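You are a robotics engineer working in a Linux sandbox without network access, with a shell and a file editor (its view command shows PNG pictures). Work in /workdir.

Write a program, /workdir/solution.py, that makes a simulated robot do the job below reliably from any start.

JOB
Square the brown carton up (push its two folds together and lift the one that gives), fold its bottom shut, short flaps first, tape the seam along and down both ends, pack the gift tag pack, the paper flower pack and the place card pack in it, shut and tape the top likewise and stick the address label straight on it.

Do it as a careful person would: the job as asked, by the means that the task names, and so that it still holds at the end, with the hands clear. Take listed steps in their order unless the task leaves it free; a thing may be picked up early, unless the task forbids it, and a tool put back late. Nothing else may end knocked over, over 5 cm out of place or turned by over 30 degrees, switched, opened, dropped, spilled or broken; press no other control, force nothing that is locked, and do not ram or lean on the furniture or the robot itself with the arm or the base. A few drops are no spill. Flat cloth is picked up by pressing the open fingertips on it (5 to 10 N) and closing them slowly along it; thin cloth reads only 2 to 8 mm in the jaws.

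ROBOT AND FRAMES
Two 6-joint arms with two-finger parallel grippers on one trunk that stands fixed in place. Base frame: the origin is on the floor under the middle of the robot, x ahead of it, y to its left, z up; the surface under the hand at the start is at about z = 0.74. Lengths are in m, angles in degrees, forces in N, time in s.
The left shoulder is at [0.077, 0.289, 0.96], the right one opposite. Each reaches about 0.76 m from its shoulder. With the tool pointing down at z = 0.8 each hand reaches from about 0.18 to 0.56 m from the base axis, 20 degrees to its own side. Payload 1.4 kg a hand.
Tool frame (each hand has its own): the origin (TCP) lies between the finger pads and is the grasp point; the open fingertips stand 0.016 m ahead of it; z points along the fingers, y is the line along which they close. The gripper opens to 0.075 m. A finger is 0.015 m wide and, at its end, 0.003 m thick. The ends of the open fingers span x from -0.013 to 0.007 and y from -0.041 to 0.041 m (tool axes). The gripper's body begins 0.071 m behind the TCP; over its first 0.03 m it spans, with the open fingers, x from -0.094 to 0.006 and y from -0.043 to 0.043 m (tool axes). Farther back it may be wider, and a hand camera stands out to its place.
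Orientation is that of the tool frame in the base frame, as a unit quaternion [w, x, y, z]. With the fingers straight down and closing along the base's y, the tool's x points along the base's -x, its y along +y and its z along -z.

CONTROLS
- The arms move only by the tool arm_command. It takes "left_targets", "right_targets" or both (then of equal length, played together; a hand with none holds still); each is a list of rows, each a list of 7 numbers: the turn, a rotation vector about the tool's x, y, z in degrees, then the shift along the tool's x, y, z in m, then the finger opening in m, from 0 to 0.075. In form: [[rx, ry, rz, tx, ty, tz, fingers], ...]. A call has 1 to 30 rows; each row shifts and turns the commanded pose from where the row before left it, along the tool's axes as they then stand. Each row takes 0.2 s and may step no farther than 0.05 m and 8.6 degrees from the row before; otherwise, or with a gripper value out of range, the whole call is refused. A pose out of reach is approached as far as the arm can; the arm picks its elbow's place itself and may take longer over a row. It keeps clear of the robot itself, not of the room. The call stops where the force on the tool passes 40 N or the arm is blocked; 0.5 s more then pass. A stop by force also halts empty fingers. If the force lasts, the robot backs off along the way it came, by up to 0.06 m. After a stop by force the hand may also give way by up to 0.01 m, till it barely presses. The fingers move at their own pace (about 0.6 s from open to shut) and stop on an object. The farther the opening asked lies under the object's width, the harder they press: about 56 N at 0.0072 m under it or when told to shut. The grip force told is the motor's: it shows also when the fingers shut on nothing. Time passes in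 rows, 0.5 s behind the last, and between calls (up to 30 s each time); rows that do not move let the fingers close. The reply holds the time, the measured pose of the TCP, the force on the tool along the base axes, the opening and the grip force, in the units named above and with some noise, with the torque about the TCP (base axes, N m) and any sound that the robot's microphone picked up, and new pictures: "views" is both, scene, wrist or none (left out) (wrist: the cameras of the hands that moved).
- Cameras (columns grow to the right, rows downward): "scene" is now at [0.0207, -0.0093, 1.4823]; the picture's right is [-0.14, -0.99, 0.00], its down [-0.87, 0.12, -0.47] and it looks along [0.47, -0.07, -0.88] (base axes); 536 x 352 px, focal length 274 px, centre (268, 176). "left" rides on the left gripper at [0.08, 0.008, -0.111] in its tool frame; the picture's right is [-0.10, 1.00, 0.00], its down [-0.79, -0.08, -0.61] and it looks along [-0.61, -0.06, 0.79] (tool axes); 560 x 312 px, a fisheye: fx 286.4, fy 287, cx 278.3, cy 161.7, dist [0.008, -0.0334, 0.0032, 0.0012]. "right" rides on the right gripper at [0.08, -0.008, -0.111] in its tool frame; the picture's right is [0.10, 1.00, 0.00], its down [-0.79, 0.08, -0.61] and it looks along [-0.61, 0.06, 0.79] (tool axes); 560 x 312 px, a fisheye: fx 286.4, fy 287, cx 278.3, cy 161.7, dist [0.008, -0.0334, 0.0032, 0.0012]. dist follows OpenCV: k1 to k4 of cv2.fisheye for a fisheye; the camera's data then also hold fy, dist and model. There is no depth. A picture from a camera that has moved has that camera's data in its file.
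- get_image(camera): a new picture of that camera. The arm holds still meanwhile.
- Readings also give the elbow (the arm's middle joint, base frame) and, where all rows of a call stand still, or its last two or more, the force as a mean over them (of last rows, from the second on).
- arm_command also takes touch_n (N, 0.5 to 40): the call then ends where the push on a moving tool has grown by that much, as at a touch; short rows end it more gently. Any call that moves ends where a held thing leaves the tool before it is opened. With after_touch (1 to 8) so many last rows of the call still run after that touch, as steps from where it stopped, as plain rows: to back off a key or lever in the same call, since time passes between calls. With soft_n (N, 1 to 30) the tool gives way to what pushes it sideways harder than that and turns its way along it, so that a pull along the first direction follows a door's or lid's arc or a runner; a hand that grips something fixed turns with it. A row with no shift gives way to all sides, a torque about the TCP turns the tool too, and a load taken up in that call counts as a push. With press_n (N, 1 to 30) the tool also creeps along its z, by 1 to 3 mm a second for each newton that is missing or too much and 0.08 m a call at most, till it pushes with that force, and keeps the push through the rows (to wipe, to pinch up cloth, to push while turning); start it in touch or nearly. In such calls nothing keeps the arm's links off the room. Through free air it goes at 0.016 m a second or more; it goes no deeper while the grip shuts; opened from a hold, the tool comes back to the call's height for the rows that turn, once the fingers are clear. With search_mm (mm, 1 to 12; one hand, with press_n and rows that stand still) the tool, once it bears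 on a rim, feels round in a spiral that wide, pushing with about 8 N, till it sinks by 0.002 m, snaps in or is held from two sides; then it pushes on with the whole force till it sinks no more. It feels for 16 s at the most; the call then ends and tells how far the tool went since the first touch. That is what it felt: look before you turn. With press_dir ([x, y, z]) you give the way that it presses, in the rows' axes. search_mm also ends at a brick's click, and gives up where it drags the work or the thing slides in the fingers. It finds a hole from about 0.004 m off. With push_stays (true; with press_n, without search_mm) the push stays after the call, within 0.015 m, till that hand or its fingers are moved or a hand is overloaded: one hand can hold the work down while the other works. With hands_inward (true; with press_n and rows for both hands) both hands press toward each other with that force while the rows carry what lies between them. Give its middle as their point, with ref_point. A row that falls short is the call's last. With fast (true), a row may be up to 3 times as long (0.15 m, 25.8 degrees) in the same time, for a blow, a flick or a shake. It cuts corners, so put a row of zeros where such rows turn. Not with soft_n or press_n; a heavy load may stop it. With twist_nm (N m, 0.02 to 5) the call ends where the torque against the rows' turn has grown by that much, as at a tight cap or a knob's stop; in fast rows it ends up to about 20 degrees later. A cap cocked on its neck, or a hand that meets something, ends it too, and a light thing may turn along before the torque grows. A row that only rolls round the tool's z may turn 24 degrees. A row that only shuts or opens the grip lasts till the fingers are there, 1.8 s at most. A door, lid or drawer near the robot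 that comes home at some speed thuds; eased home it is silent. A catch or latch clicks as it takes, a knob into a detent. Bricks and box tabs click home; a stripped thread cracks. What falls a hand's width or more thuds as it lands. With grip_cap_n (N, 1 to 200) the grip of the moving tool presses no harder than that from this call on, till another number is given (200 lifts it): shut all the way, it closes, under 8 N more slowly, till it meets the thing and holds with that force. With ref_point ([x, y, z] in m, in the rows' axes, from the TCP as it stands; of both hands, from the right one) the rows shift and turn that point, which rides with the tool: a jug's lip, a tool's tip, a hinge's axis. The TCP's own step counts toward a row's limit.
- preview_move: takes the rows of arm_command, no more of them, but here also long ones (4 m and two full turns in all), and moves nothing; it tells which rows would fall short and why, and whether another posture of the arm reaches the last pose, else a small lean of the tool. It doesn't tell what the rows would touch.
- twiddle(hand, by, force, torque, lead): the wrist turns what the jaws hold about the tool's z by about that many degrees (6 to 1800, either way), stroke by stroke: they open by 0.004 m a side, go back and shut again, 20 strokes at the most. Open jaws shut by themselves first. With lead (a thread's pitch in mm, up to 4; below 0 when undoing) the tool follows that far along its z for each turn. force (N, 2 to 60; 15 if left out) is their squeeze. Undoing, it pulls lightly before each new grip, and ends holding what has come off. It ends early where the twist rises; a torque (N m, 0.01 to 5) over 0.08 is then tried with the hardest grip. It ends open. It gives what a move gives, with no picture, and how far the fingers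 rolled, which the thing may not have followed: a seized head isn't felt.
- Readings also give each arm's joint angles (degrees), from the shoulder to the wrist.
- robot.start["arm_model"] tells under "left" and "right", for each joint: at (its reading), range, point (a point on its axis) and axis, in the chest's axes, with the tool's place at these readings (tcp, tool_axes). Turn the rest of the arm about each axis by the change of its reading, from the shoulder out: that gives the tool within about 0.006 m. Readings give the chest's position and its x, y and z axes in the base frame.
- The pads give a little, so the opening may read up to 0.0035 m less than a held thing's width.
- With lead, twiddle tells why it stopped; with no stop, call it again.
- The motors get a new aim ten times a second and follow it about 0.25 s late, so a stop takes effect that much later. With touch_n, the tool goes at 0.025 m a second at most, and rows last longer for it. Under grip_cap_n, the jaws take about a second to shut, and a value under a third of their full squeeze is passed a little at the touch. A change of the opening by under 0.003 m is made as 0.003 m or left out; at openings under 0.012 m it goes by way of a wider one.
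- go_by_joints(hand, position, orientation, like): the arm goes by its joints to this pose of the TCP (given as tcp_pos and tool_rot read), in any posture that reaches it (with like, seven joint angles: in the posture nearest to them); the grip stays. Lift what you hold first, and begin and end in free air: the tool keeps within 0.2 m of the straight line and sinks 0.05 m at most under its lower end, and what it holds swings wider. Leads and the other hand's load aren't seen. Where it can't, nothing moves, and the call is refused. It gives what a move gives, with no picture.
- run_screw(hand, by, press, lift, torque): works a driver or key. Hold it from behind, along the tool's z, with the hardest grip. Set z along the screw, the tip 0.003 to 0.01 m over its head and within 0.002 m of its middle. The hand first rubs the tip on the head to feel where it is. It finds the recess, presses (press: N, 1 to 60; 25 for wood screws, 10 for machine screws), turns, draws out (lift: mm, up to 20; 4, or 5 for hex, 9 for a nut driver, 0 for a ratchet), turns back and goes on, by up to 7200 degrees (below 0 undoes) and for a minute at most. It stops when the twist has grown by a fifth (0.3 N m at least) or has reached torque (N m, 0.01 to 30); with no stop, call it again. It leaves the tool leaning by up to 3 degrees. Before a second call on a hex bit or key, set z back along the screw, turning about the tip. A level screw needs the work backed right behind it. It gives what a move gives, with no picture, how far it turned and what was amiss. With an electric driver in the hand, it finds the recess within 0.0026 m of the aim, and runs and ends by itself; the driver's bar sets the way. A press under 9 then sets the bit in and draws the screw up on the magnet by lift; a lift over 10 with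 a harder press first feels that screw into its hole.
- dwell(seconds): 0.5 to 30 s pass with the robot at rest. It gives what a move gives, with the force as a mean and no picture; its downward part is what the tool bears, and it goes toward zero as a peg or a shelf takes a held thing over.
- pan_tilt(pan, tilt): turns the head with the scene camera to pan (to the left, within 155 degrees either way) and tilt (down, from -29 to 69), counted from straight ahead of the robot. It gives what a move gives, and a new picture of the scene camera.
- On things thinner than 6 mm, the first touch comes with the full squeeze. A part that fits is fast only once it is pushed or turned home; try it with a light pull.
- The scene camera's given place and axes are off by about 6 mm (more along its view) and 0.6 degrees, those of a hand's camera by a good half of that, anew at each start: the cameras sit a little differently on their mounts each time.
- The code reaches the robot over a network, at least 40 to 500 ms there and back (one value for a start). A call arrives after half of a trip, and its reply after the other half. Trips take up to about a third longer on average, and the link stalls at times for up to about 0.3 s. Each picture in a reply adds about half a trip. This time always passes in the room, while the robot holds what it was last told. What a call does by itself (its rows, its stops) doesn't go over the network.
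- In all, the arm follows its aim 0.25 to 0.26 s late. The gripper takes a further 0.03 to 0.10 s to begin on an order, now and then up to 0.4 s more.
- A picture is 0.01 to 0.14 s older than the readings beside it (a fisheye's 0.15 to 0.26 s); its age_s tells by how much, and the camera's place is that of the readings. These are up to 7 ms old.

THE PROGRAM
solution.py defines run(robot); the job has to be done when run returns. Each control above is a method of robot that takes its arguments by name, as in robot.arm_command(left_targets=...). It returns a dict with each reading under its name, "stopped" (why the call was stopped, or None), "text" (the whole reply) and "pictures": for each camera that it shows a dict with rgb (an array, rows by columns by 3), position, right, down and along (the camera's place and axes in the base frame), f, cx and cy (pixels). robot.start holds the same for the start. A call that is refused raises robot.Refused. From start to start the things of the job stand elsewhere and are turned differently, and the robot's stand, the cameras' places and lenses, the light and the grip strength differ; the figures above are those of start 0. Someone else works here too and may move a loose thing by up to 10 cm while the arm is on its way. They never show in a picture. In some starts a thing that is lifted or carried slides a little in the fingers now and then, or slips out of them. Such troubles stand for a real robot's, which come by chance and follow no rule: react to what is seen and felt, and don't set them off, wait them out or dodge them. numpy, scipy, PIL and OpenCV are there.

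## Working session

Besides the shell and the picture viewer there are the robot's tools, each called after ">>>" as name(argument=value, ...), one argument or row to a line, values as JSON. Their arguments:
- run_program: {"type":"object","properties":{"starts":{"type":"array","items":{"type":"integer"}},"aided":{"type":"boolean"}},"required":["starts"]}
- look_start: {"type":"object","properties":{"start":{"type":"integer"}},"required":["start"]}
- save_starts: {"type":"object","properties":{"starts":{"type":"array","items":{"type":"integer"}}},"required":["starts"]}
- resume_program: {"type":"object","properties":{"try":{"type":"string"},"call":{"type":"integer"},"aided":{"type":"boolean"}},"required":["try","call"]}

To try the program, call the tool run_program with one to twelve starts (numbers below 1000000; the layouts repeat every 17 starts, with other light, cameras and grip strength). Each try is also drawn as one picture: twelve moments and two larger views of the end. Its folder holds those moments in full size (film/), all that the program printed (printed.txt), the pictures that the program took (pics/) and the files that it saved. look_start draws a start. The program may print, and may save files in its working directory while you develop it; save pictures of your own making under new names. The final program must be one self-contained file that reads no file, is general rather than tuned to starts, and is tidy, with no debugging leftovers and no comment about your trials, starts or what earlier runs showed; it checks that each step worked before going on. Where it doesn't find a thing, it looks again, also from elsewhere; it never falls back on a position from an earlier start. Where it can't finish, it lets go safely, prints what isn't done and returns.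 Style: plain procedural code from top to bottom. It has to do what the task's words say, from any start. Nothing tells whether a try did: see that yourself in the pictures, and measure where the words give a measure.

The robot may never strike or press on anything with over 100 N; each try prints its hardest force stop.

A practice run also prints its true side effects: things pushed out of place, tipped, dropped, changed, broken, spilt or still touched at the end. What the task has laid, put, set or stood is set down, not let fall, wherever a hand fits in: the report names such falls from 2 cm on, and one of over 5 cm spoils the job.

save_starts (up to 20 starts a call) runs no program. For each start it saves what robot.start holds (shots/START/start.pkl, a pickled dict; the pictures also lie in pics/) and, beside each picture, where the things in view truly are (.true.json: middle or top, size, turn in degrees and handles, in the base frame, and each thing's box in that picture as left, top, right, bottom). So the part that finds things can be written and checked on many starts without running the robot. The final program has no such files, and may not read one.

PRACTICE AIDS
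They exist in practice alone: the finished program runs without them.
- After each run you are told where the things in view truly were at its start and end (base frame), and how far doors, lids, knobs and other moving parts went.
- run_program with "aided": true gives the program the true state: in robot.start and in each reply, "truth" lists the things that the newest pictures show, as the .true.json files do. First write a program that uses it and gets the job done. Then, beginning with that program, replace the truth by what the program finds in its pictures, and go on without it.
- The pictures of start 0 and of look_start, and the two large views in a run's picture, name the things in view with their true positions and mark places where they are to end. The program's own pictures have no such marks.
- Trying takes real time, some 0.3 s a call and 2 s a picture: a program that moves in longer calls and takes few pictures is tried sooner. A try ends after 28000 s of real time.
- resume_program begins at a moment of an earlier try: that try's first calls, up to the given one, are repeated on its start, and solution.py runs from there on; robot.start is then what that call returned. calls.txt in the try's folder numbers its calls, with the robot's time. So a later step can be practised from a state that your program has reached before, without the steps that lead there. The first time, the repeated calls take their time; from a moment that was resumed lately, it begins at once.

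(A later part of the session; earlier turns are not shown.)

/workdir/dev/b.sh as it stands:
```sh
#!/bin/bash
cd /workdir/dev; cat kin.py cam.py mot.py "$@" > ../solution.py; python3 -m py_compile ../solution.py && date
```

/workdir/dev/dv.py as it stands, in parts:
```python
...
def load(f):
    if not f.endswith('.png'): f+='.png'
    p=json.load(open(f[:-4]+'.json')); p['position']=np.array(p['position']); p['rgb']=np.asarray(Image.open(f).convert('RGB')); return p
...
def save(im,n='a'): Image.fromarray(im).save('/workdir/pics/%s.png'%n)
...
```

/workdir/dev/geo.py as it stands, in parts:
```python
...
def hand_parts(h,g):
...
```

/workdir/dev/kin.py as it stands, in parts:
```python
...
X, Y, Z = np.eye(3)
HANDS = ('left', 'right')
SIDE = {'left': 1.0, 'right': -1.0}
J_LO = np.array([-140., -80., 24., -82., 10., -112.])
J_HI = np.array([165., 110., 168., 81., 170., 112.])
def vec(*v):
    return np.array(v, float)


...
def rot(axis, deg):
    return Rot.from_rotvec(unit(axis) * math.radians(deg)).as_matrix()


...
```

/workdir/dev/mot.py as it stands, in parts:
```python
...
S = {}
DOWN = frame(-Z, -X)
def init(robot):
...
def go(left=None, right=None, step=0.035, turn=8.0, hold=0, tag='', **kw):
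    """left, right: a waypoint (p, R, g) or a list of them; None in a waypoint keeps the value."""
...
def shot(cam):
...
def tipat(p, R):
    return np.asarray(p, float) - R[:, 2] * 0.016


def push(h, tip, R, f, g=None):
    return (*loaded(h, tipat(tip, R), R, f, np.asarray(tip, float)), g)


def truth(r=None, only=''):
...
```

>>> run_program(
  starts=[0],
  aided=true,
)

```text
start 0: the program ran to its end; ended at 23 s after 24 calls; force stops 0; side effects: order carton right is still touched; order carton left is still touched; picture: runs/013_start0/film.png
truly, at the start (base frame, m): brown carton middle [0.417, -0.15, 0.742], turned -90.0 degrees; gift tag pack middle [0.37, 0.026, 0.752], turned 28.0 degrees; brown carton inside top [0.377, -0.15, 0.818], turned -90.0 degrees; paper flower pack middle [0.328, 0.137, 0.757], turned -158.0 degrees; place card pack middle [0.443, 0.137, 0.755], turned -147.0 degrees; address label middle [0.544, 0.1, 0.815], turned -90.0 degrees; brown carton front bottom flap middle [0.333, -0.15, 0.742], turned to 0.0 degrees (shut 90.0, open 0.0); brown carton left bottom flap middle [0.337, -0.115, 0.748], turned to 0.0 degrees (shut 90.0, open 0.0); brown carton back bottom flap middle [0.333, -0.3, 0.751], turned to 0.0 degrees (shut 90.0, open 0.0); brown carton left wall middle [0.417, -0.115, 0.748], turned to 2.0 degrees (shut 90.0, open 0.0); brown carton back wall middle [0.417, -0.3, 0.751], turned to 178.0 degrees (shut 90.0, open 0.0); brown carton front top flap middle [0.501, -0.15, 0.742], turned to 0.0 degrees (shut 90.0, open 0.0); brown carton left top flap middle [0.497, -0.115, 0.748], turned to 0.0 degrees (shut 90.0, open 0.0); brown carton back top flap middle [0.501, -0.3, 0.751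], turned to 0.0 degrees (shut 90.0, open 0.0); label feeder middle [0.577, 0.1, 0.777], turned -90.0 degrees; blue tape gun middle [0.457, -0.515, 0.769], turned 0.0 degrees
truly, at the end (base frame, m): brown carton middle [0.417, -0.136, 0.76], turned -90.0 degrees; gift tag pack middle [0.37, 0.026, 0.752], turned 28.0 degrees; brown carton inside top [0.379, -0.125, 0.837], turned -90.0 degrees; paper flower pack middle [0.328, 0.137, 0.757], turned -158.0 degrees; place card pack middle [0.443, 0.137, 0.755], turned -147.0 degrees; address label middle [0.544, 0.1, 0.815], turned -90.0 degrees; brown carton right wall middle [0.418, -0.274, 0.847], turned to 60.3 degrees (shut 90.0, open 0.0); brown carton left wall middle [0.419, -0.052, 0.816], turned to 60.3 degrees (shut 90.0, open 0.0); brown carton right bottom flap middle [0.338, -0.273, 0.849], turned to -0.0 degrees (shut 90.0, open 0.0); brown carton left bottom flap middle [0.339, -0.052, 0.818], turned to 0.0 degrees (shut 90.0, open 0.0); brown carton left top flap middle [0.499, -0.053, 0.814], turned to 0.0 degrees (shut 90.0, open 0.0); brown carton right top flap middle [0.498, -0.274, 0.846], turned to -0.0 degrees (shut 90.0, open 0.0); brown carton back wall middle [0.42, -0.19, 0.903], turned to 119.7 degrees (shut 90.0, open 0.0); brown carton back bottom flap middle [0.336, -0.189, 0.905], turned to 0.0 degrees (shut 90.0, open 0.0); brown carton front bottom flap middle [0.333, -0.136, 0.762], turned to 0.1 degrees (shut 90.0, open 0.0); brown carton back top flap middle [0.504, -0.19, 0.902], turned to 0.0 degrees (shut 90.0, open 0.0)
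truly, parts that move: brown carton front bottom flap turns from 90 (shut) to 0 (open) degrees: 0 at the start, 0 to 0.1 on the way, 0.1 at the end; brown carton left bottom flap turns from 90 (shut) to 0 (open) degrees: 0 at the start, 0 to 0 on the way, 0 at the end; brown carton back bottom flap turns from 90 (shut) to 0 (open) degrees: 0 at the start, 0 to 0 on the way, 0 at the end; brown carton left wall turns from 90 (shut) to 0 (open) degrees: 2 at the start, 2 to 89.8 on the way, 60.3 at the end; brown carton back wall turns from 90 (shut) to 0 (open) degrees: 178 at the start, 90.2 to 178 on the way, 119.7 at the end; brown carton front top flap turns from 90 (shut) to 0 (open) degrees: 0 at the start, 0 to 0.2 on the way, 0.2 at the end; brown carton left top flap turns from 90 (shut) to 0 (open) degrees: 0 at the start, 0 to 0 on the way, 0 at the end; brown carton back top flap turns from 90 (shut) to 0 (open) degrees: 0 at the start, 0 to 0 on the way, 0 at the end
.] [-20.  -4.  -0.] F [-1.5, -26.8, 9.1] g 0.0 42.8
#6 pic scene
   wall [2.0, 2.0] [([0.417, -0.137, 0.742], -90.0, 0)]
#7 t9  l [ 0.409 -0.034  0.763] e [ -5.  47. -23.] [13.  2.  3.] F [-0.6, 19.8, 11.4] g 0.0 42.5
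#7 t9  r [ 0.408 -0.397  0.774] e [ 23. -71. -11.] [-21.  -5.   1.] F [0.2, -22.6, 0.7] g 0.0 42.4
#8 pic scene
   wall [7.0, 7.0] [([0.417, -0.137, 0.742], -90.0, 0)]
#9 t10  l [ 0.408 -0.032  0.762] e [-1. 27. -8.] [7. 0. 1.] F [1.6, 11.5, 14.7] g 0.0 42.8
#9 t10  r [ 0.404 -0.397  0.792] e [ 10. -49.  -7.] [-14.  -2.   1.] F [-0.7, -13.4, -0.1] g 0.0 43.1
#10 pic scene
   wall [14.4, 14.400000000000006] [([0.416, -0.137, 0.742], -91.0, 0)]
#11 t12  l [ 0.408 -0.03   0.761] e [ 2. 10.  1.] [ 2. -0.  0.] F [0.7, 7.1, 15.2] g 0.0 43.0
#11 t12  r [ 0.408 -0.388  0.826] e [  7. -31.  -4.] [-9. -1.  0.] F [0.4, -8.9, 1.0] g 0.0 43.1
#12 pic scene
   wall [28.5, 28.5] [([0.417, -0.138, 0.742], -90.0, 0)]
#13 t13  l [ 0.409 -0.028  0.76 ] e [ 6. -3.  8.] [-1. -1. -0.] F [-0.9, 5.4, 15.0] g 0.0 42.8
#13 t13  r [ 0.41  -0.367  0.858] e [  3. -19.  -2.] [-6. -1.  0.] F [-2.3, -5.6, 1.4] g 0.0 43.4
#14 pic scene
   wall [44.0, 44.0] [([0.417, -0.138, 0.742], -90.0, 0)]
#15 t14  l [ 0.408 -0.025  0.759] e [ 7. -6. 11.] [-2. -1. -0.] F [-1.1, 6.6, 18.3] g 0.0 42.8
#15 t14  r [ 0.412 -0.333  0.882] e [  4. -11.  -2.] [-3. -1. -0.] F [2.3, -4.5, 1.6] g 0.0 42.8
#16 pic scene
   wall [61.1, 61.099999999999994] [([0.418, -0.138, 0.743], -90.0, 0)]
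#17 t16  l [ 0.408 -0.023  0.758] e [ 7. -8. 14.] [-3. -1. -1.] F [-1.4, 6.8, 16.6] g 0.0 43.2
#17 t16  r [ 0.411 -0.297  0.895] e [ 2. -6. -2.] [-2. -1. -0.] F [4.3, -4.5, 1.2] g 0.0 42.8
#18 pic scene
   wall [75.9, 75.9] [([0.418, -0.138, 0.743], -90.0, 0)]
#19 t17  l [ 0.408 -0.022  0.758] e [ 7. -8. 16.] [-3. -1. -1.] F [-1.9, 11.0, 18.6] g 0.0 43.3
#19 t17  r [ 0.412 -0.257  0.9  ] e [ 2. -4. -2.] [-2. -0. -0.] F [3.2, -2.4, 0.5] g 0.0 42.8
#20 pic scene
   wall [89.8, 89.8] [([0.419, -0.137, 0.749], -89.0, 2)]
#21 t19  r [ 0.411 -0.308  0.912] e [-0. -1. -1.] [-1. -0. -0.] F [-1.0, 0.5, -0.7] g 0.0 43.2
#22 pic scene
   wall [60.4, 60.400000000000006] [([0.417, -0.136, 0.76], -90.0, 9)]
#23 pic scene
   wall [60.3, 60.3] [([0.417, -0.136, 0.76], -90.0, 9)]
     T: C [0.417, -0.136, 0.76] y-90 t9; C inside [0.379, -0.125, 0.837]; address label [0.544, 0.1, 0.815] y-90 t0; C left wall 60.3; C right B -0.0; C left B 0.0; C left T 0.0; C back wall 119.7; C back B 0.0; C front B 0.1; C back T 0.0; C front T 0.2
```

```bash
cd /workdir; python3 dev/v.py last 3 1.5 s4@130,40,480,260 s6@130,40,480,260 s7@130,40,480,260 s8@130,40,480,260
```

```text
/workdir/runs/013_start0 10 (1575, 660)
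```

View /workdir/pics/a.png

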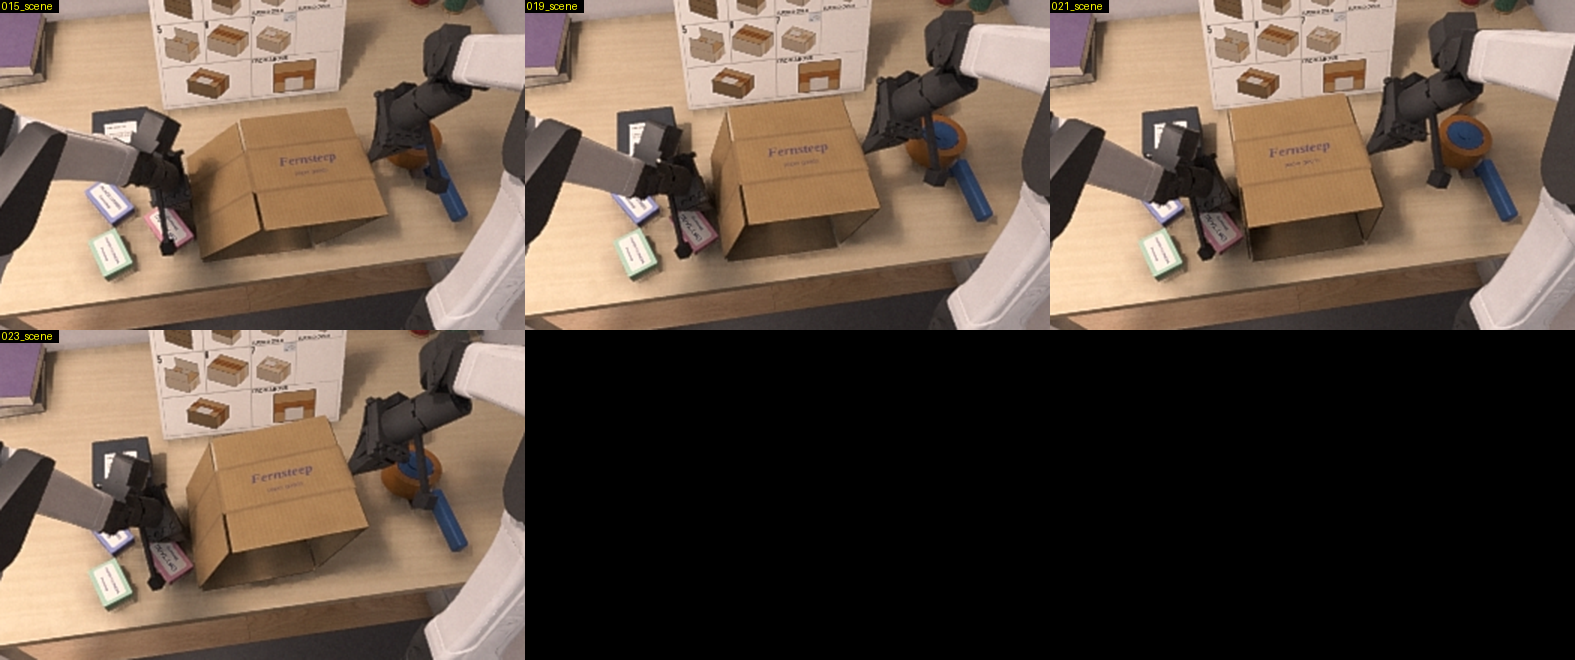

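```bash
cd /workdir; cat > dev/e7.py <<'EOF'
def wall_angle():
    r = shot('scene')
    a = [t['now'] if 'back' not in t['name'] else 180 - t['now'] for t in r['truth'] if t['name'].endswith('wall')]
    c = [(t['centre'], t['yaw'], t['tilt']) for t in r['truth'] if t['name'] == 'brown carton']
    print('   wall', a, c)
    return a[0] if a else -1


def run(robot):
    init(robot)
    P = rot(Y, -20) @ DOWN
    x = 0.417
    def arc(th, tr, f, d=0.008):
        a = math.radians(th)
        R = rot(X, tr) @ P
        c = vec(x, -0.250 - 0.152 * math.cos(a), 0.744 + 0.152 * math.sin(a))
        return push('right', c + d * R[:, 2] - 0.003 * rot(X, tr) @ Y, R, f)
    go(left=push('left', [x, -0.034, 0.745], rot(X, -38) @ P, [0, -2, -5]), right=[arc(60, -5, [0, 3, -2]), arc(75, -20, [0, 3, -3]), arc(88, -30, [0, 2, -4])], step=0.012, turn=4)
    wall_angle()
    R = rot(X, -38) @ P
    go(left=[(tipat([x, -0.02, 0.80], R), R), (tipat([x - 0.05, 0.12, 0.90], R), R)])
    for th in (105, 120, 135):
        go(right=arc(th, -30, [0, 1, -3]), step=0.012, turn=4)
        wall_angle()
    go(right=[arc(th, -30, [0, 0, -1]) for th in (120, 105, 90, 75, 60)], step=0.012, turn=4)
    wall_angle()
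    R = rot(X, -10) @ P
    go(right=(tipat([x, -0.38, 0.92], R), R), hold=3)
    wall_angle()
    robot.dwell(seconds=5)
    wall_angle()
    truth()
EOF
dev/b.sh e7.py
```

```text
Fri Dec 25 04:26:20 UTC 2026
```

>>> resume_program(
  try="runs/013_start0",
  call=13,
  aided=true,
)

```text
start 0: the program ran to its end; ended at 35 s after 15 calls; force stops 0; side effects: none; picture: runs/014_start0/film.png
truly, at the start (base frame, m): brown carton middle [0.417, -0.15, 0.742], turned -90.0 degrees; gift tag pack middle [0.37, 0.026, 0.752], turned 28.0 degrees; brown carton inside top [0.377, -0.15, 0.818], turned -90.0 degrees; paper flower pack middle [0.328, 0.137, 0.757], turned -158.0 degrees; place card pack middle [0.443, 0.137, 0.755], turned -147.0 degrees; address label middle [0.544, 0.1, 0.815], turned -90.0 degrees; brown carton front bottom flap middle [0.333, -0.15, 0.742], turned to 0.0 degrees (shut 90.0, open 0.0); brown carton left bottom flap middle [0.337, -0.115, 0.748], turned to 0.0 degrees (shut 90.0, open 0.0); brown carton back bottom flap middle [0.333, -0.3, 0.751], turned to 0.0 degrees (shut 90.0, open 0.0); brown carton left wall middle [0.417, -0.115, 0.748], turned to 2.0 degrees (shut 90.0, open 0.0); brown carton back wall middle [0.417, -0.3, 0.751], turned to 178.0 degrees (shut 90.0, open 0.0); brown carton front top flap middle [0.501, -0.15, 0.742], turned to 0.0 degrees (shut 90.0, open 0.0); brown carton left top flap middle [0.497, -0.115, 0.748], turned to 0.0 degrees (shut 90.0, open 0.0); brown carton back top flap middle [0.501, -0.3, 0.751], turned to 0.0 degrees (shut 90.0, open 0.0); label feeder middle [0.577, 0.1, 0.777], turned -90.0 degrees; blue tape gun middle [0.457, -0.515, 0.769],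 turned 0.0 degrees
truly, at the end (base frame, m): brown carton middle [0.402, -0.074, 0.757], turned -88.0 degrees; gift tag pack middle [0.369, 0.031, 0.752], turned 23.0 degrees; brown carton inside top [0.363, -0.087, 0.833], turned -88.0 degrees; paper flower pack middle [0.328, 0.137, 0.757], turned -158.0 degrees; place card pack middle [0.443, 0.137, 0.755], turned -147.0 degrees; address label middle [0.544, 0.1, 0.815], turned -90.0 degrees; brown carton back wall middle [0.407, -0.214, 0.816], turned to 150.6 degrees (shut 90.0, open 0.0); brown carton right wall middle [0.409, -0.254, 0.769], turned to 29.4 degrees (shut 90.0, open 0.0); brown carton left wall middle [0.4, -0.035, 0.803], turned to 29.4 degrees (shut 90.0, open 0.0); brown carton left bottom flap middle [0.321, -0.038, 0.803], turned to 0.1 degrees (shut 90.0, open 0.0); brown carton back bottom flap middle [0.324, -0.218, 0.816], turned to -0.0 degrees (shut 90.0, open 0.0); brown carton right bottom flap middle [0.329, -0.257, 0.769], turned to -0.0 degrees (shut 90.0, open 0.0); brown carton back top flap middle [0.491, -0.211, 0.816], turned to -0.0 degrees (shut 90.0, open 0.0); brown carton right top flap middle [0.489, -0.251, 0.769], turned to -0.0 degrees (shut 90.0, open 0.0); brown carton left top flap middle [0.48, -0.032, 0.803], turned to 0.0 degrees (shut 90.0, open 0.0); blue tape gun middle [0.457, -0.515, 0.769], turned 0.0 degrees
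truly, parts that move: brown carton front bottom flap turns from 90 (shut) to 0 (open) degrees: 0 at the start, 0 to 0.3 on the way, 0.3 at the end; brown carton left bottom flap turns from 90 (shut) to 0 (open) degrees: 0 at the start, 0 to 0.1 on the way, 0.1 at the end; brown carton back bottom flap turns from 90 (shut) to 0 (open) degrees: 0 at the start, 0 to 0 on the way, -0 at the end; brown carton left wall turns from 90 (shut) to 0 (open) degrees: 2 at the start, 2 to 91.8 on the way, 29.4 at the end; brown carton back wall turns from 90 (shut) to 0 (open) degrees: 178 at the start, 88.2 to 178 on the way, 150.6 at the end; brown carton front top flap turns from 90 (shut) to 0 (open) degrees: 0 at the start, 0 to 0.8 on the way, 0.8 at the end; brown carton left top flap turns from 90 (shut) to 0 (open) degrees: 0 at the start, 0 to 0 on the way, 0 at the end; brown carton back top flap turns from 90 (shut) to 0 (open) degrees: 0 at the start, 0 to 0 on the way, -0 at the end
#1 t16  l [ 0.407 -0.023  0.757] e [ 3. -3.  9.] [-3.  0. -0.] F [-1.8, 13.5, 21.2] g 0.0 42.8
#1 t16  r [ 0.411 -0.236  0.914] e [-3.  9. 17.] [5. 1. 0.] F [-1.7, -2.2, 0.3] g 0.0 43.2
#2 pic scene
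   wall [91.8, 91.8] [([0.417, -0.138, 0.746], -90.0, 0)]
#3 t18  l [0.361 0.13  0.906] e [-1.  1. -6.] [1. 1. 1.] F [3.6, 0.1, -0.5] g 0.0 43.2
#4 t20  r [ 0.412 -0.189  0.912] e [-2. 14. 18.] [6. 1. 0.] F [-2.7, -1.9, -0.8] g 0.0 43.3
#5 pic scene
   wall [29.400000000000006, 29.4] [([0.402, -0.074, 0.757], -88.0, 8)]
#6 t21  r [ 0.41  -0.15   0.902] e [-4. 16. 23.] [6. 1. 0.] F [-1.3, -2.4, -0.8] g 0.0 42.8
#7 pic scene
   wall [29.400000000000006, 29.4] [([0.402, -0.074, 0.757], -88.0, 8)]
#8 t23  r [ 0.411 -0.116  0.88 ] e [-3. 19. 25.] [6. 1. 0.] F [-2.1, -1.9, -1.0] g 0.0 43.1
#9 pic scene
   wall [29.400000000000006, 29.4] [([0.402, -0.074, 0.757], -88.0, 8)]
#10 t28  r [ 0.41  -0.308  0.889] e [-4. 16.  6.] [ 6.  1. -0.] F [2.8, 1.4, -0.4] g 0.0 42.9
#11 pic scene
   wall [29.400000000000006, 29.4] [([0.402, -0.074, 0.757], -88.0, 8)]
#12 t30  r [ 0.408 -0.366  0.933] e [-3. 11. -2.] [ 6.  1. -0.] F [0.9, 0.3, -0.8] g 0.0 43.0
#13 pic scene
   wall [29.400000000000006, 29.4] [([0.402, -0.074, 0.757], -88.0, 8)]
#14 pic scene
   wall [29.400000000000006, 29.4] [([0.402, -0.074, 0.757], -88.0, 8)]
     T: C [0.402, -0.074, 0.757] y-88 t8; C inside [0.363, -0.087, 0.833]; address label [0.544, 0.1, 0.815] y-90 t0; C back wall 150.6; C left wall 29.4; C left B 0.1; C back B -0.0; C right B -0.0; C back T -0.0; C left T 0.0; blue tape gun [0.457, -0.515, 0.769] y0 t0; C front B 0.3
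```

```bash
cd /workdir; head -20 runs/014_start0/calls.txt; cat > dev/proxy.py <<'EOF'


import pickle as _pk, base64 as _b64


class Proxy:
    """Dev only: counts calls and keeps the program's state before each of them."""

    def __init__(self, robot):
        self.r = robot
        self.start = robot.start
        self.n = RESUME_CALL

    def keep(self):
        st = {k: v for k, v in S.items() if k not in ('robot', 'last', 'pic')}
        with open('state.pkl', 'ab') as f:
            _pk.dump((self.n, st), f)

    def __getattr__(self, name):
        f = getattr(self.r, name)
        if name == 'Refused':
            return f

        def call(**kw):
            self.keep()
            r = f(**kw)
            self.n += 1
            return r
        return call


_init, _run = init, run


def init(robot):
    _init(robot)
    if RESUME:
        S.update(_pk.loads(_b64.b64decode(RESUME)))
    S['n'] = RESUME_CALL


def run(robot):
    p = Proxy(robot)
    try:
        _run(p)
    finally:
        p.keep()
EOF
cat > dev/b.sh <<'EOF'
#!/bin/bash
# b.sh X.py [RUN CALL]
cd /workdir/dev; cat kin.py cam.py mot.py "$1" > ../solution.py
python3 - "$2" "$3" >> ../solution.py <<'PY'
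import sys,glob,pickle,base64
if sys.argv[1]:
    run,call=int(sys.argv[1]),int(sys.argv[2])
    f=open(glob.glob('/workdir/runs/%03d_*'%run)[0]+'/state.pkl','rb'); st=None
    while True:
        try: n,s=pickle.load(f)
        except EOFError: break
        if n==call: st=s
    assert st is not None
    print('\nRESUME_CALL=%d\nRESUME=%r'%(call,base64.b64encode(pickle.dumps(st))))
else: print('\nRESUME_CALL=0\nRESUME=None')
PY
cat proxy.py >> ../solution.py; python3 -m py_compile ../solution.py && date
EOF
cat > dev/e7.py <<'EOF'
def wall_angle():
    r = shot('scene')
    a = [t['now'] if 'back' not in t['name'] else 180 - t['now'] for t in r['truth'] if t['name'].endswith('wall')]
    c = [(t['centre'], t['yaw'], t['tilt']) for t in r['truth'] if t['name'] == 'brown carton']
    print('   wall', a[:1], c)
    return a[0] if a else -1


def run(robot):
    init(robot)
    P = rot(Y, -20) @ DOWN
    x = 0.417
    RL = rot(X, -20) @ P
    RR = rot(X, 3) @ P
    def arc(th, tr, f, d=0.012):
        a = math.radians(th)
        R = rot(X, tr) @ P
        c = vec(x, -0.247 - 0.152 * math.cos(a), 0.744 + 0.152 * math.sin(a))
        return push('right', c + d * R[:, 2] - 0.004 * rot(X, tr) @ Y, R, f)
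    def lf(tl, f):
        return push('left', [x, -0.034, 0.745], rot(X, -tl) @ P, [0, -f, -6])
    go(left=(tipat([x, -0.036, 0.80], RL), RL, 0.0), right=(tipat([x, -0.420, 0.82], RR), RR, 0.0))
    go(left=(tipat([x, -0.034, 0.75], RL), RL, 0.0), right=(tipat([x, -0.420, 0.75], RR), RR, 0.0), step=0.02)
    go(left=push('left', [x, -0.034, 0.745], RL, [0, -2, -6]), right=push('right', [x, -0.418, 0.742], RR, [0, 0, -2]), step=0.01)
    f = 22
    go(left=lf(20, 18), right=push('right', [x, -0.398, 0.742], RR, [0, f, -1]), step=0.012, turn=4)
    go(left=[lf(20, 18), lf(20, 11), lf(20, 6), lf(22, 3), lf(28, 2), lf(34, 2), lf(40, 1)],
       right=[arc(9, 3, [0, 22, -1], 0.008), arc(16, 3, [0, 14, -1]), arc(30, 0, [0, 8, -1]), arc(45, -5, [0, 5, -2]), arc(60, -15, [0, 3, -2]), arc(75, -25, [0, 3, -3]), arc(90, -35, [0, 3, -6])], step=0.012, turn=4)
    wall_angle()
    go(right=arc(100, -40, [0, 3, -8]), step=0.012, turn=4)
    wall_angle()
    R = rot(X, -40) @ P
    go(left=[(tipat([x, -0.01, 0.79], R), R), (tipat([x - 0.05, 0.12, 0.90], R), R)])
    wall_angle()
    for th in (115, 135):
        go(right=arc(th, -35, [0, 1, -4]), step=0.012, turn=4)
        wall_angle()
    go(right=[arc(th, -30, [0, 0, -2]) for th in (120, 105, 90, 75, 60)], step=0.012, turn=4)
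    R = rot(X, -10) @ P
    go(right=(tipat([x, -0.40, 0.90], R), R), hold=3)
    wall_angle()
EOF
dev/b.sh e7.py
```

```text
1 2.2 s arm_command
2 3.6 s arm_command
3 4.6 s arm_command
4 6.0 s arm_command
5 7.8 s arm_command
6 7.8 s get_image
7 8.9 s arm_command
8 8.9 s get_image
9 10.2 s arm_command
10 10.3 s get_image
11 11.5 s arm_command
12 11.6 s get_image
13 12.8 s arm_command
14 16.1 s arm_command
15 16.1 s get_image
16 18.4 s arm_command
17 19.8 s arm_command
18 19.9 s get_image
19 21.3 s arm_command
20 21.4 s get_image
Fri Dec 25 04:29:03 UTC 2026
```

>>> run_program(
  starts=[0],
  aided=true,
)

```text
start 0: the program ran to its end; ended at 26 s after 17 calls; force stops 0; side effects: none; picture: runs/015_start0/film.png
truly, at the start (base frame, m): brown carton middle [0.417, -0.15, 0.742], turned -90.0 degrees; gift tag pack middle [0.37, 0.026, 0.752], turned 28.0 degrees; brown carton inside top [0.377, -0.15, 0.818], turned -90.0 degrees; paper flower pack middle [0.328, 0.137, 0.757], turned -158.0 degrees; place card pack middle [0.443, 0.137, 0.755], turned -147.0 degrees; address label middle [0.544, 0.1, 0.815], turned -90.0 degrees; brown carton front bottom flap middle [0.333, -0.15, 0.742], turned to 0.0 degrees (shut 90.0, open 0.0); brown carton left bottom flap middle [0.337, -0.115, 0.748], turned to 0.0 degrees (shut 90.0, open 0.0); brown carton back bottom flap middle [0.333, -0.3, 0.751], turned to 0.0 degrees (shut 90.0, open 0.0); brown carton left wall middle [0.417, -0.115, 0.748], turned to 2.0 degrees (shut 90.0, open 0.0); brown carton back wall middle [0.417, -0.3, 0.751], turned to 178.0 degrees (shut 90.0, open 0.0); brown carton front top flap middle [0.501, -0.15, 0.742], turned to 0.0 degrees (shut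 90.0, open 0.0); brown carton left top flap middle [0.497, -0.115, 0.748], turned to 0.0 degrees (shut 90.0, open 0.0); brown carton back top flap middle [0.501, -0.3, 0.751], turned to 0.0 degrees (shut 90.0, open 0.0); label feeder middle [0.577, 0.1, 0.777], turned -90.0 degrees; blue tape gun middle [0.457, -0.515, 0.769], turned 0.0 degrees
truly, at the end (base frame, m): brown carton middle [0.421, -0.127, 0.742], turned -90.0 degrees; gift tag pack middle [0.371, 0.039, 0.752], turned 19.0 degrees; brown carton inside top [0.382, -0.127, 0.818], turned -90.0 degrees; paper flower pack middle [0.328, 0.137, 0.757], turned -158.0 degrees; place card pack middle [0.443, 0.137, 0.755], turned -147.0 degrees; address label middle [0.544, 0.1, 0.815], turned -90.0 degrees; brown carton right wall middle [0.422, -0.261, 0.815], turned to 72.9 degrees (shut 90.0, open 0.0); brown carton right bottom flap middle [0.342, -0.261, 0.815], turned to -0.0 degrees (shut 90.0, open 0.0); brown carton right top flap middle [0.502, -0.26, 0.815], turned to -0.0 degrees (shut 90.0, open 0.0); brown carton left bottom flap middle [0.341, -0.038, 0.816], turned to 1.3 degrees (shut 90.0, open 0.0); blue tape gun middle [0.457, -0.515, 0.769], turned 0.0 degrees; brown carton left wall middle [0.421, -0.037, 0.816], turned to 72.9 degrees (shut 90.0, open 0.0); brown carton back wall middle [0.422, -0.171, 0.889], turned to 107.1 degrees (shut 90.0, open 0.0); brown carton back bottom flap middle [0.338, -0.171, 0.889], turned to 0.0 degrees (shut 90.0, open 0.0); brown carton left top flap middle [0.501, -0.037, 0.816], turned to 1.3 degrees (shut 90.0, open 0.0); brown carton back top flap middle [0.505, -0.17, 0.89], turned to -1.3 degrees (shut 90.0, open 0.0)
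truly, parts that move: brown carton front bottom flap turns from 90 (shut) to 0 (open) degrees: 0 at the start, 0 to 0.6 on the way, 0.6 at the end; brown carton left bottom flap turns from 90 (shut) to 0 (open) degrees: 0 at the start, 0 to 1.3 on the way, 1.3 at the end; brown carton back bottom flap turns from 90 (shut) to 0 (open) degrees: 0 at the start, 0 to 0 on the way, 0 at the end; brown carton left wall turns from 90 (shut) to 0 (open) degrees: 2 at the start, 2 to 133.7 on the way, 72.9 at the end; brown carton back wall turns from 90 (shut) to 0 (open) degrees: 178 at the start, 46.3 to 178 on the way, 107.1 at the end; brown carton front top flap turns from 90 (shut) to 0 (open) degrees: 0 at the start, 0 to 0.2 on the way, 0.2 at the end; brown carton left top flap turns from 90 (shut) to 0 (open) degrees: 0 at the start, 0 to 4.3 on the way, 1.3 at the end; brown carton back top flap turns from 90 (shut) to 0 (open) degrees: 0 at the start, -1.3 to 0 on the way, -1.3 at the end
#1 t2  l [ 0.411 -0.031  0.813] e [-1.  0. -1.] [ 0.  0. -0.] F [-2.7, 2.5, 0.9] g 0.0 43.0
#1 t2  r [ 0.41  -0.422  0.833] e [-2. -1. -2.] [-0. -0.  0.] F [-3.3, 2.2, 1.2] g 0.0 43.0
#2 t4  l [ 0.412 -0.028  0.764] e [ 0.  1. -0.] [0. 0. 0.] F [-0.1, -0.9, 1.0] g 0.0 43.0
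#2 t4  r [ 0.411 -0.421  0.766] e [-0. -1.  1.] [-0. -0.  0.] F [-0.7, 0.1, 1.7] g 0.0 43.3
#3 t5  l [ 0.409 -0.029  0.76 ] e [ 5. -3.  7.] [-1. -1.  0.] F [-1.8, 4.5, 11.8] g 0.0 43.2
#3 t5  r [ 0.41 -0.42  0.76] e [ 1. -1.  4.] [-0. -0.  0.] F [-1.0, -0.7, 11.2] g 0.0 42.5
#4 t7  l [ 0.409 -0.034  0.763] e [ -6.  50. -26.] [13.  2.  3.] F [-4.1, 21.8, 10.5] g 0.0 42.8
#4 t7  r [ 0.407 -0.396  0.759] e [ 20. -71.  -6.] [-20.  -4.   0.] F [-2.0, -27.7, 10.3] g 0.0 42.8
#5 t12  l [ 0.408 -0.022  0.758] e [ 6. -8. 14.] [-3. -1. -1.] F [-2.3, 10.1, 18.4] g 0.0 43.0
#5 t12  r [ 0.415 -0.248  0.904] e [ -1. -16.  14.] [-6.  0.  1.] F [-3.6, -3.9, 9.6] g 0.0 43.1
#6 pic scene
   wall [86.4] [([0.421, -0.137, 0.743], -89.0, 1)]
#7 t13  r [ 0.414 -0.22   0.902] e [ -3. -19.  19.] [-7.  1.  2.] F [-2.7, -2.1, 13.6] g 0.0 43.1
#8 pic scene
   wall [97.0] [([0.421, -0.137, 0.743], -89.0, 1)]
#9 t16  l [0.362 0.13  0.91 ] e [ 0.  1. -1.] [0. 0. 0.] F [3.0, -0.9, 1.2] g 0.0 43.0
#10 pic scene
   wall [96.1] [([0.421, -0.137, 0.742], -89.0, 0)]
#11 t17  r [ 0.412 -0.183  0.888] e [-3. -8.  8.] [-3.  1.  1.] F [-2.1, -1.1, 5.0] g 0.0 43.1
#12 pic scene
   wall [113.2] [([0.421, -0.134, 0.742], -89.0, 0)]
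#13 t19  r [ 0.412 -0.14   0.854] e [-4. -8.  4.] [-2.  1.  1.] F [-0.8, -2.7, 1.5] g 0.0 42.6
#14 pic scene
   wall [133.7] [([0.421, -0.135, 0.743], -89.0, 1)]
#15 t24  r [ 0.413 -0.321  0.879] e [-1.  1.  1.] [-0. -0. -0.] F [0.7, 0.7, -0.2] g 0.0 43.1
#16 t25  r [ 0.411 -0.396  0.915] e [-0.  1.  1.] [-0. -0. -0.] F [-0.1, -1.2, -0.9] g 0.0 42.9
#17 pic scene
   wall [72.9] [([0.421, -0.127, 0.742], -90.0, 0)]
```

```bash
cd /workdir
ls pics; for r in 003 004 005 006 007 008; do echo $r $(ls runs/${r}_*/pics | grep png | grep -v 000_); done; cat dev/e2.py dev/e3.py | head -80
```

```text
a.png
b.png
m1.png
m2.png
s0.png
003 002_right.png 003_right.png 005_right.png 006_right.png 007_right.png 010_right.png 011_right.png 012_right.png 015_right.png 019_left.png 022_left.png 025_scene.png 026_scene.png
004 002_right.png 003_right.png 005_right.png 006_right.png 007_right.png 008_right.png 009_right.png 011_right.png 012_right.png 012_scene.png
005 013_right.png 013_scene.png 015_left.png 015_scene.png 016_left.png 017_left.png 021_left.png 021_scene.png 023_left.png 023_scene.png
006 002_left.png 002_right.png 002_scene.png 004_right.png 005_left.png 005_right.png 005_scene.png 006_scene.png 007_scene.png 008_scene.png 009_scene.png
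007 012_left.png 012_right.png 013_scene.png 014_scene.png 015_scene.png 016_scene.png
008 005_left.png 007_left.png 010_left.png 012_left.png 015_left.png 017_left.png 018_scene.png
def run(robot):
    init(robot)
    go(left=([0.30, 0.35, 0.96], DOWN), right=([0.40, -0.45, 0.9], DOWN))
    head = vec(0.57, -0.54, 0.77)
    for cam, tg in [([0.50, -0.54, 0.95], head), ([0.55,-0.45,0.94], head), ([0.48,-0.62,0.94], head), ([0.40,-0.60,0.96], [0.46,-0.55,0.76]), ([0.3,-0.52,0.97],[0.36,-0.52,0.77])]:
        go(right=look_pose('right', np.array(cam), tg), views='wrist', hold=1)
    go(right=([0.385, -0.532, 0.86], DOWN), views='wrist', hold=1)
    go(right=([0.385, -0.532, 0.769], DOWN), step=0.02, views='wrist', hold=1)
    go(right=(None, None, 0.0), hold=3, views='wrist')
    go(right=([0.385, -0.532, 0.87], DOWN), step=0.02, views='both', hold=2)
    truth(S['last'], 'gun')
def run(robot):
    init(robot)
    Rr = rot(Z, 90) @ DOWN
    go(right=[([0.385, -0.532, 0.92], DOWN), ([0.36, -0.22, 0.92], Rr), ([0.36, -0.22, 0.86], Rr)])
    tip = vec(0.36, 0.0, 0.85)
    Rl = rot(Z, -90) @ DOWN
    go(left=[([0.40, 0.15, 0.96], Rl), ([0.37, -0.02, 0.925], rot(X, -15) @ Rl)], hold=2, views='both')
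    truth(S['last'], 'gun')
    go(left=([0.35, -0.045, 0.925], rot(X, 0) @ Rl), hold=2, views='wrist')
    go(left=[([0.35, 0.05, 0.95], Rl), ([0.35, 0.06, 0.84], rot(X, -35) @ Rl)], hold=2, views='wrist')
    go(left=([0.35, 0.1, 0.9], Rl))
    # roll the gun about its length: the roller's side faces up
    for a in (-45, -85):
        go(right=([0.36, -0.22, 0.85], rot(Y, a) @ Rr), left=([0.36, 0.05, 0.96], Rl))
        go(left=([0.36, -0.03, 0.93], Rl), hold=2, views='both')
        truth(S['last'], 'gun')
```

```bash
cd /workdir; python3 - <<'EOF'
from PIL import Image
fs=['runs/005_start0/pics/015_left.png','runs/005_start0/pics/016_left.png','runs/005_start0/pics/021_left.png','runs/005_start0/pics/023_left.png','runs/004_start0/pics/003_right.png','runs/004_start0/pics/005_right.png']
M=Image.new('RGB',(560*2*1,312*3))
for i,f in enumerate(fs): M.paste(Image.open(f),((i%2)*560,(i//2)*312))
M=M.resize((int(M.width*1.4),int(M.height*1.4)),Image.LANCZOS); M.save('pics/a.png')
EOF
```

```text
(no output)
```

View /workdir/pics/a.png

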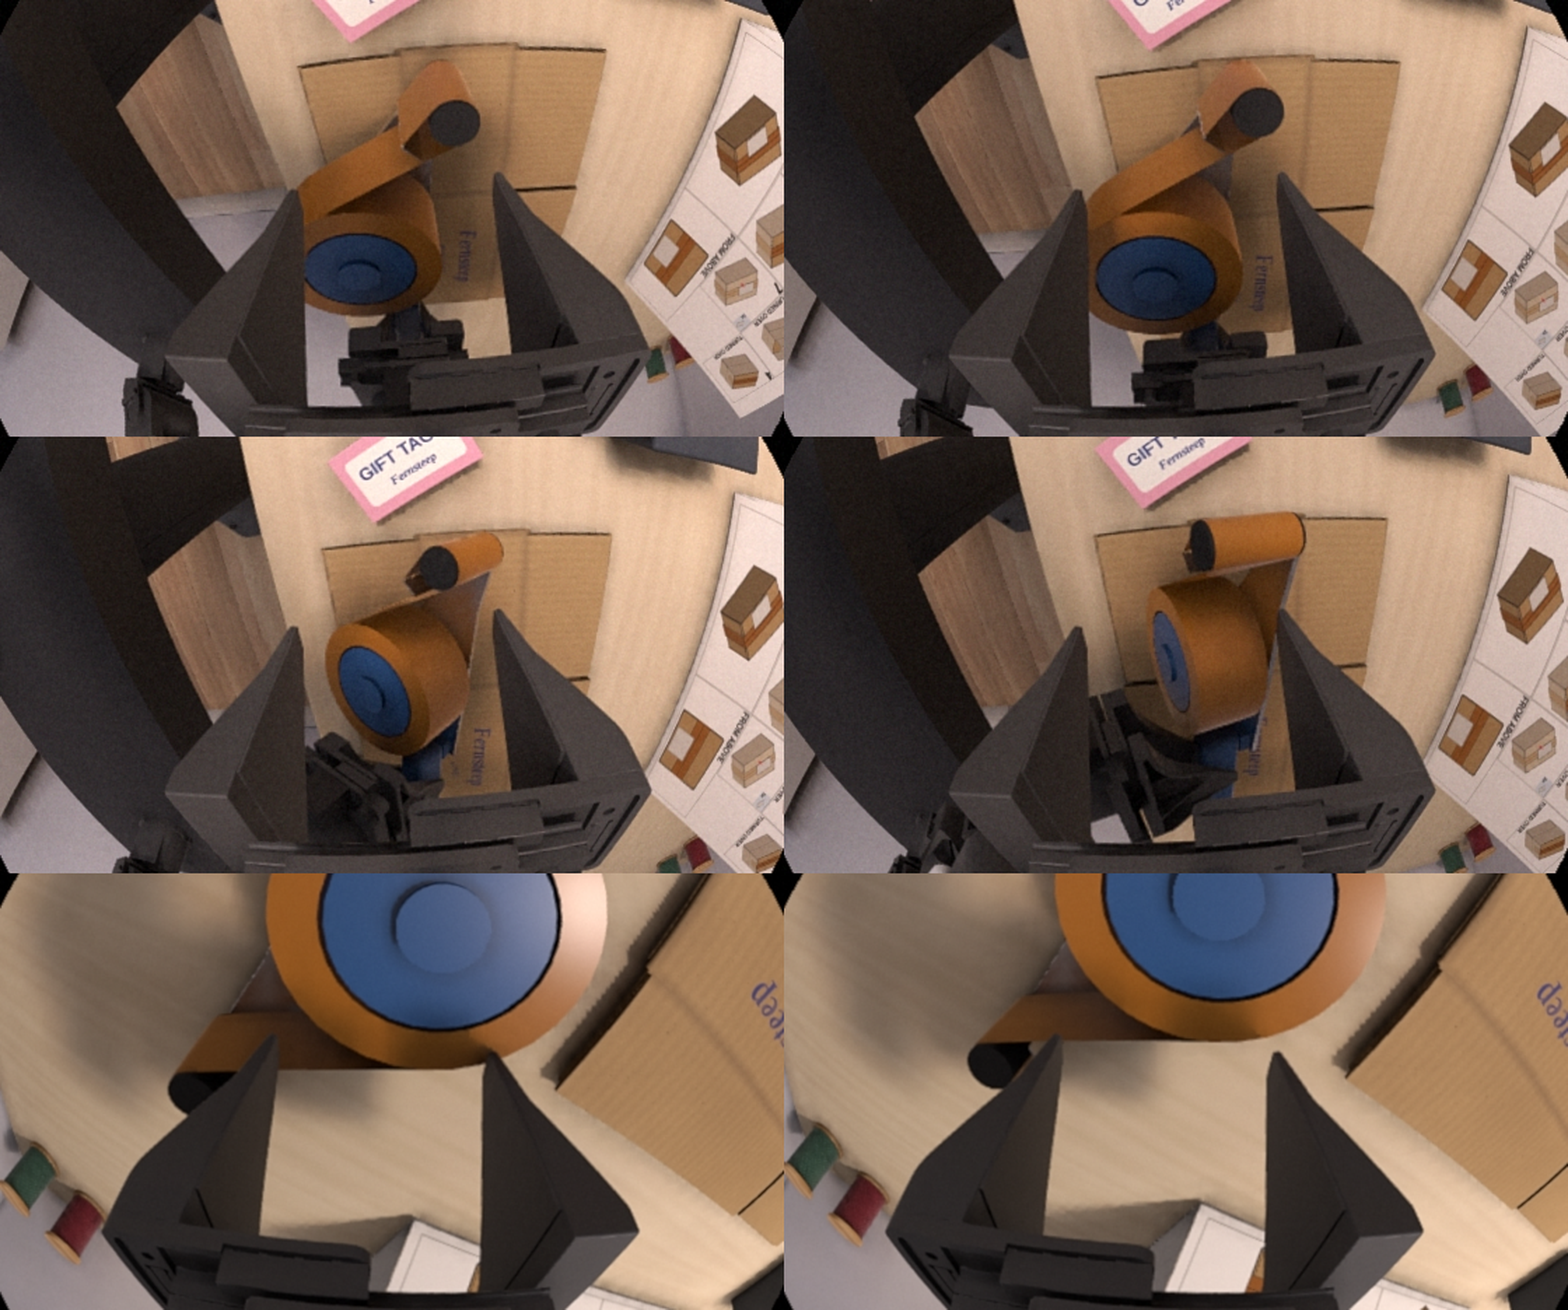

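```bash
cd /workdir; cat > dev/s1.py <<'EOF'
exec(open('/workdir/dev/geo.py').read())
import itertools
def ikf(h,p,R):
    s=SIDE[h]; w=p-R@vec(0.044,0,0.1665)-vec(0.06,0.3*s,0.96)
    az=math.atan2(w[1],w[0]); c,sn=math.cos(az),math.sin(az)
    At=np.array([[c,sn,0],[-sn,c,0],[0,0,1]]); w=At@w; Rl=At@R; z=Rl[:,2]
    pitch=math.atan2(z[0],z[2])%(2*math.pi)
    if pitch>5.24: pitch-=2*math.pi
    side=math.asin(max(-1,min(1,-z[1])))
    cp,sp,cs,ss=math.cos(pitch),math.sin(pitch),math.cos(side),math.sin(side)
    x=Rl[:,0]; roll=math.atan2(x@(sp*ss,cs,cp*ss),x@(cp,0,-sp))
    u=w[0]-0.02-0.074*sp; v=w[2]-0.074*cp; a,b,d=0.264,0.25224,math.hypot(u,v)
    bend=math.acos(max(-1,min(1,(d*d-a*a-b*b)/(2*a*b))))
    q2=math.atan2(u,v)-math.atan2(b*math.sin(bend),a+b*math.cos(bend)); q3=bend+0.24017
    q=np.degrees([-s*az,q2,q3,pitch-q2-q3,math.pi/2-s*side,-s*roll])
    return q,min((q-J_LO).min(),(J_HI-q).min())-max(0,d-a-b)*1000
HP=np.vstack([v for v in hand_parts('right',0.022).values()]); HP=HP[ConvexHull(HP).vertices]
def gunpose(c,u,top,s,d,e):
    e=math.radians(e); gx=-(u*math.cos(e)+Z*math.sin(e)); gy=-u*math.sin(e)+Z*math.cos(e)
    return vec(c[0],c[1],top)+u*s-Z*d, np.column_stack([gx,gy,np.cross(gx,gy)])
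PATH=[(-0.1225,0.05,85),(-0.1225,-0.01,80),(-0.09,-0.0125,60),(0,-0.0125,45),(0.11,-0.0125,10),(0.1225,0.0,-10),(0.1225,0.05,-10),(0.1225,0.05,20)]
def grasp(beta,flip,s=-0.22):
    b=math.radians(beta); z=vec(math.sin(b),0,-math.cos(b)); y=Y*(-1 if flip else 1)
    return vec(s,0.033,0),np.column_stack([np.cross(y,z),y,z])
def score(h,gp,gR,c,u,top,path=PATH,verbose=False):
    m=99
    for s,d,e in path:
        o,G=gunpose(c,u,top,s,d,e); p,R=o+G@gp,G@gR
        q,k=ikf(h,p,R); W=HP@R.T+p; W=W[W[:,0]>0.255]
        low=(W[:,2].min()-0.745)*1000 if len(W) else 99
        if verbose: print(s,d,e,p.round(3),q.round(0),round(k),round(low))
        m=min(m,k,low+5)
        if m<-15 and not verbose: break
    return m
if __name__=='__main__':
  for h in HANDS:
    for beta,flip in itertools.product((-45,0,25,45,55,90),(0,1)):
        gp,gR=grasp(beta,flip); out=[]
        for top in (0.912,0.838):
            best=(-99,)
            for psi in range(0,360,15):
                u=rot(Z,psi)@X
                for cx in np.arange(0.33,0.61,0.04):
                    for cy in np.arange(-0.45,0.3,0.06):
                        m=score(h,gp,gR,(cx,cy),u,top)
                        if m>best[0]: best=(round(m),psi,round(cx,2),round(cy,2))
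            out.append(tuple(float(v) for v in best))
        print(h,beta,flip,out,flush=True)
EOF
python3 dev/s1.py
```

```text
left -45 0 [(-15.0, 135.0, 0.53, 0.27), (-17.0, 330.0, 0.41, -0.33)]
left -45 1 [(5.0, 30.0, 0.33, -0.33), (-9.0, 45.0, 0.49, -0.21)]
left 0 0 [(-39.0, 15.0, 0.33, 0.27), (-17.0, 0.0, 0.33, 0.21)]
left 0 1 [(12.0, 30.0, 0.33, -0.27), (-15.0, 15.0, 0.53, -0.33)]
left 25 0 [(-12.0, 135.0, 0.37, 0.27), (5.0, 120.0, 0.33, 0.15)]
left 25 1 [(5.0, 60.0, 0.45, -0.09), (-2.0, 120.0, 0.33, 0.09)]
left 45 0 [(-15.0, 75.0, 0.33, 0.03), (5.0, 135.0, 0.41, 0.21)]
left 45 1 [(-15.0, 15.0, 0.37, 0.27), (-4.0, 120.0, 0.33, 0.09)]
left 55 0 [(-15.0, 0.0, 0.37, 0.09), (1.0, 135.0, 0.41, 0.21)]
left 55 1 [(-15.0, 330.0, 0.37, -0.03), (-9.0, 120.0, 0.33, 0.09)]
left 90 0 [(-17.0, 120.0, 0.33, 0.27), (-13.0, 135.0, 0.33, 0.15)]
left 90 1 [(-18.0, 225.0, 0.33, 0.27), (-15.0, 30.0, 0.53, 0.27)]
right -45 0 [(-15.0, 135.0, 0.53, -0.33), (-17.0, 75.0, 0.57, 0.21)]
right -45 1 [(6.0, 150.0, 0.45, 0.27), (-2.0, 150.0, 0.45, 0.27)]
right 0 0 [(-38.0, 30.0, 0.33, -0.27), (-16.0, 45.0, 0.37, -0.21)]
right 0 1 [(12.0, 60.0, 0.41, -0.45), (12.0, 120.0, 0.37, -0.03)]
right 25 0 [(-12.0, 135.0, 0.37, -0.33), (5.0, 135.0, 0.33, -0.39)]
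right 25 1 [(5.0, 135.0, 0.53, -0.03), (6.0, 165.0, 0.37, 0.21)]
right 45 0 [(-15.0, 30.0, 0.53, -0.27), (5.0, 135.0, 0.41, -0.39)]
right 45 1 [(-15.0, 15.0, 0.37, -0.33), (-8.0, 165.0, 0.37, -0.27)]
right 55 0 [(-15.0, 15.0, 0.41, -0.45), (3.0, 165.0, 0.41, -0.21)]
right 55 1 [(-15.0, 105.0, 0.37, -0.21), (-10.0, 135.0, 0.33, -0.45)]
right 90 0 [(-17.0, 120.0, 0.33, -0.33), (-13.0, 135.0, 0.33, -0.45)]
right 90 1 [(-17.0, 240.0, 0.33, -0.27), (-13.0, 165.0, 0.33, -0.39)]
```

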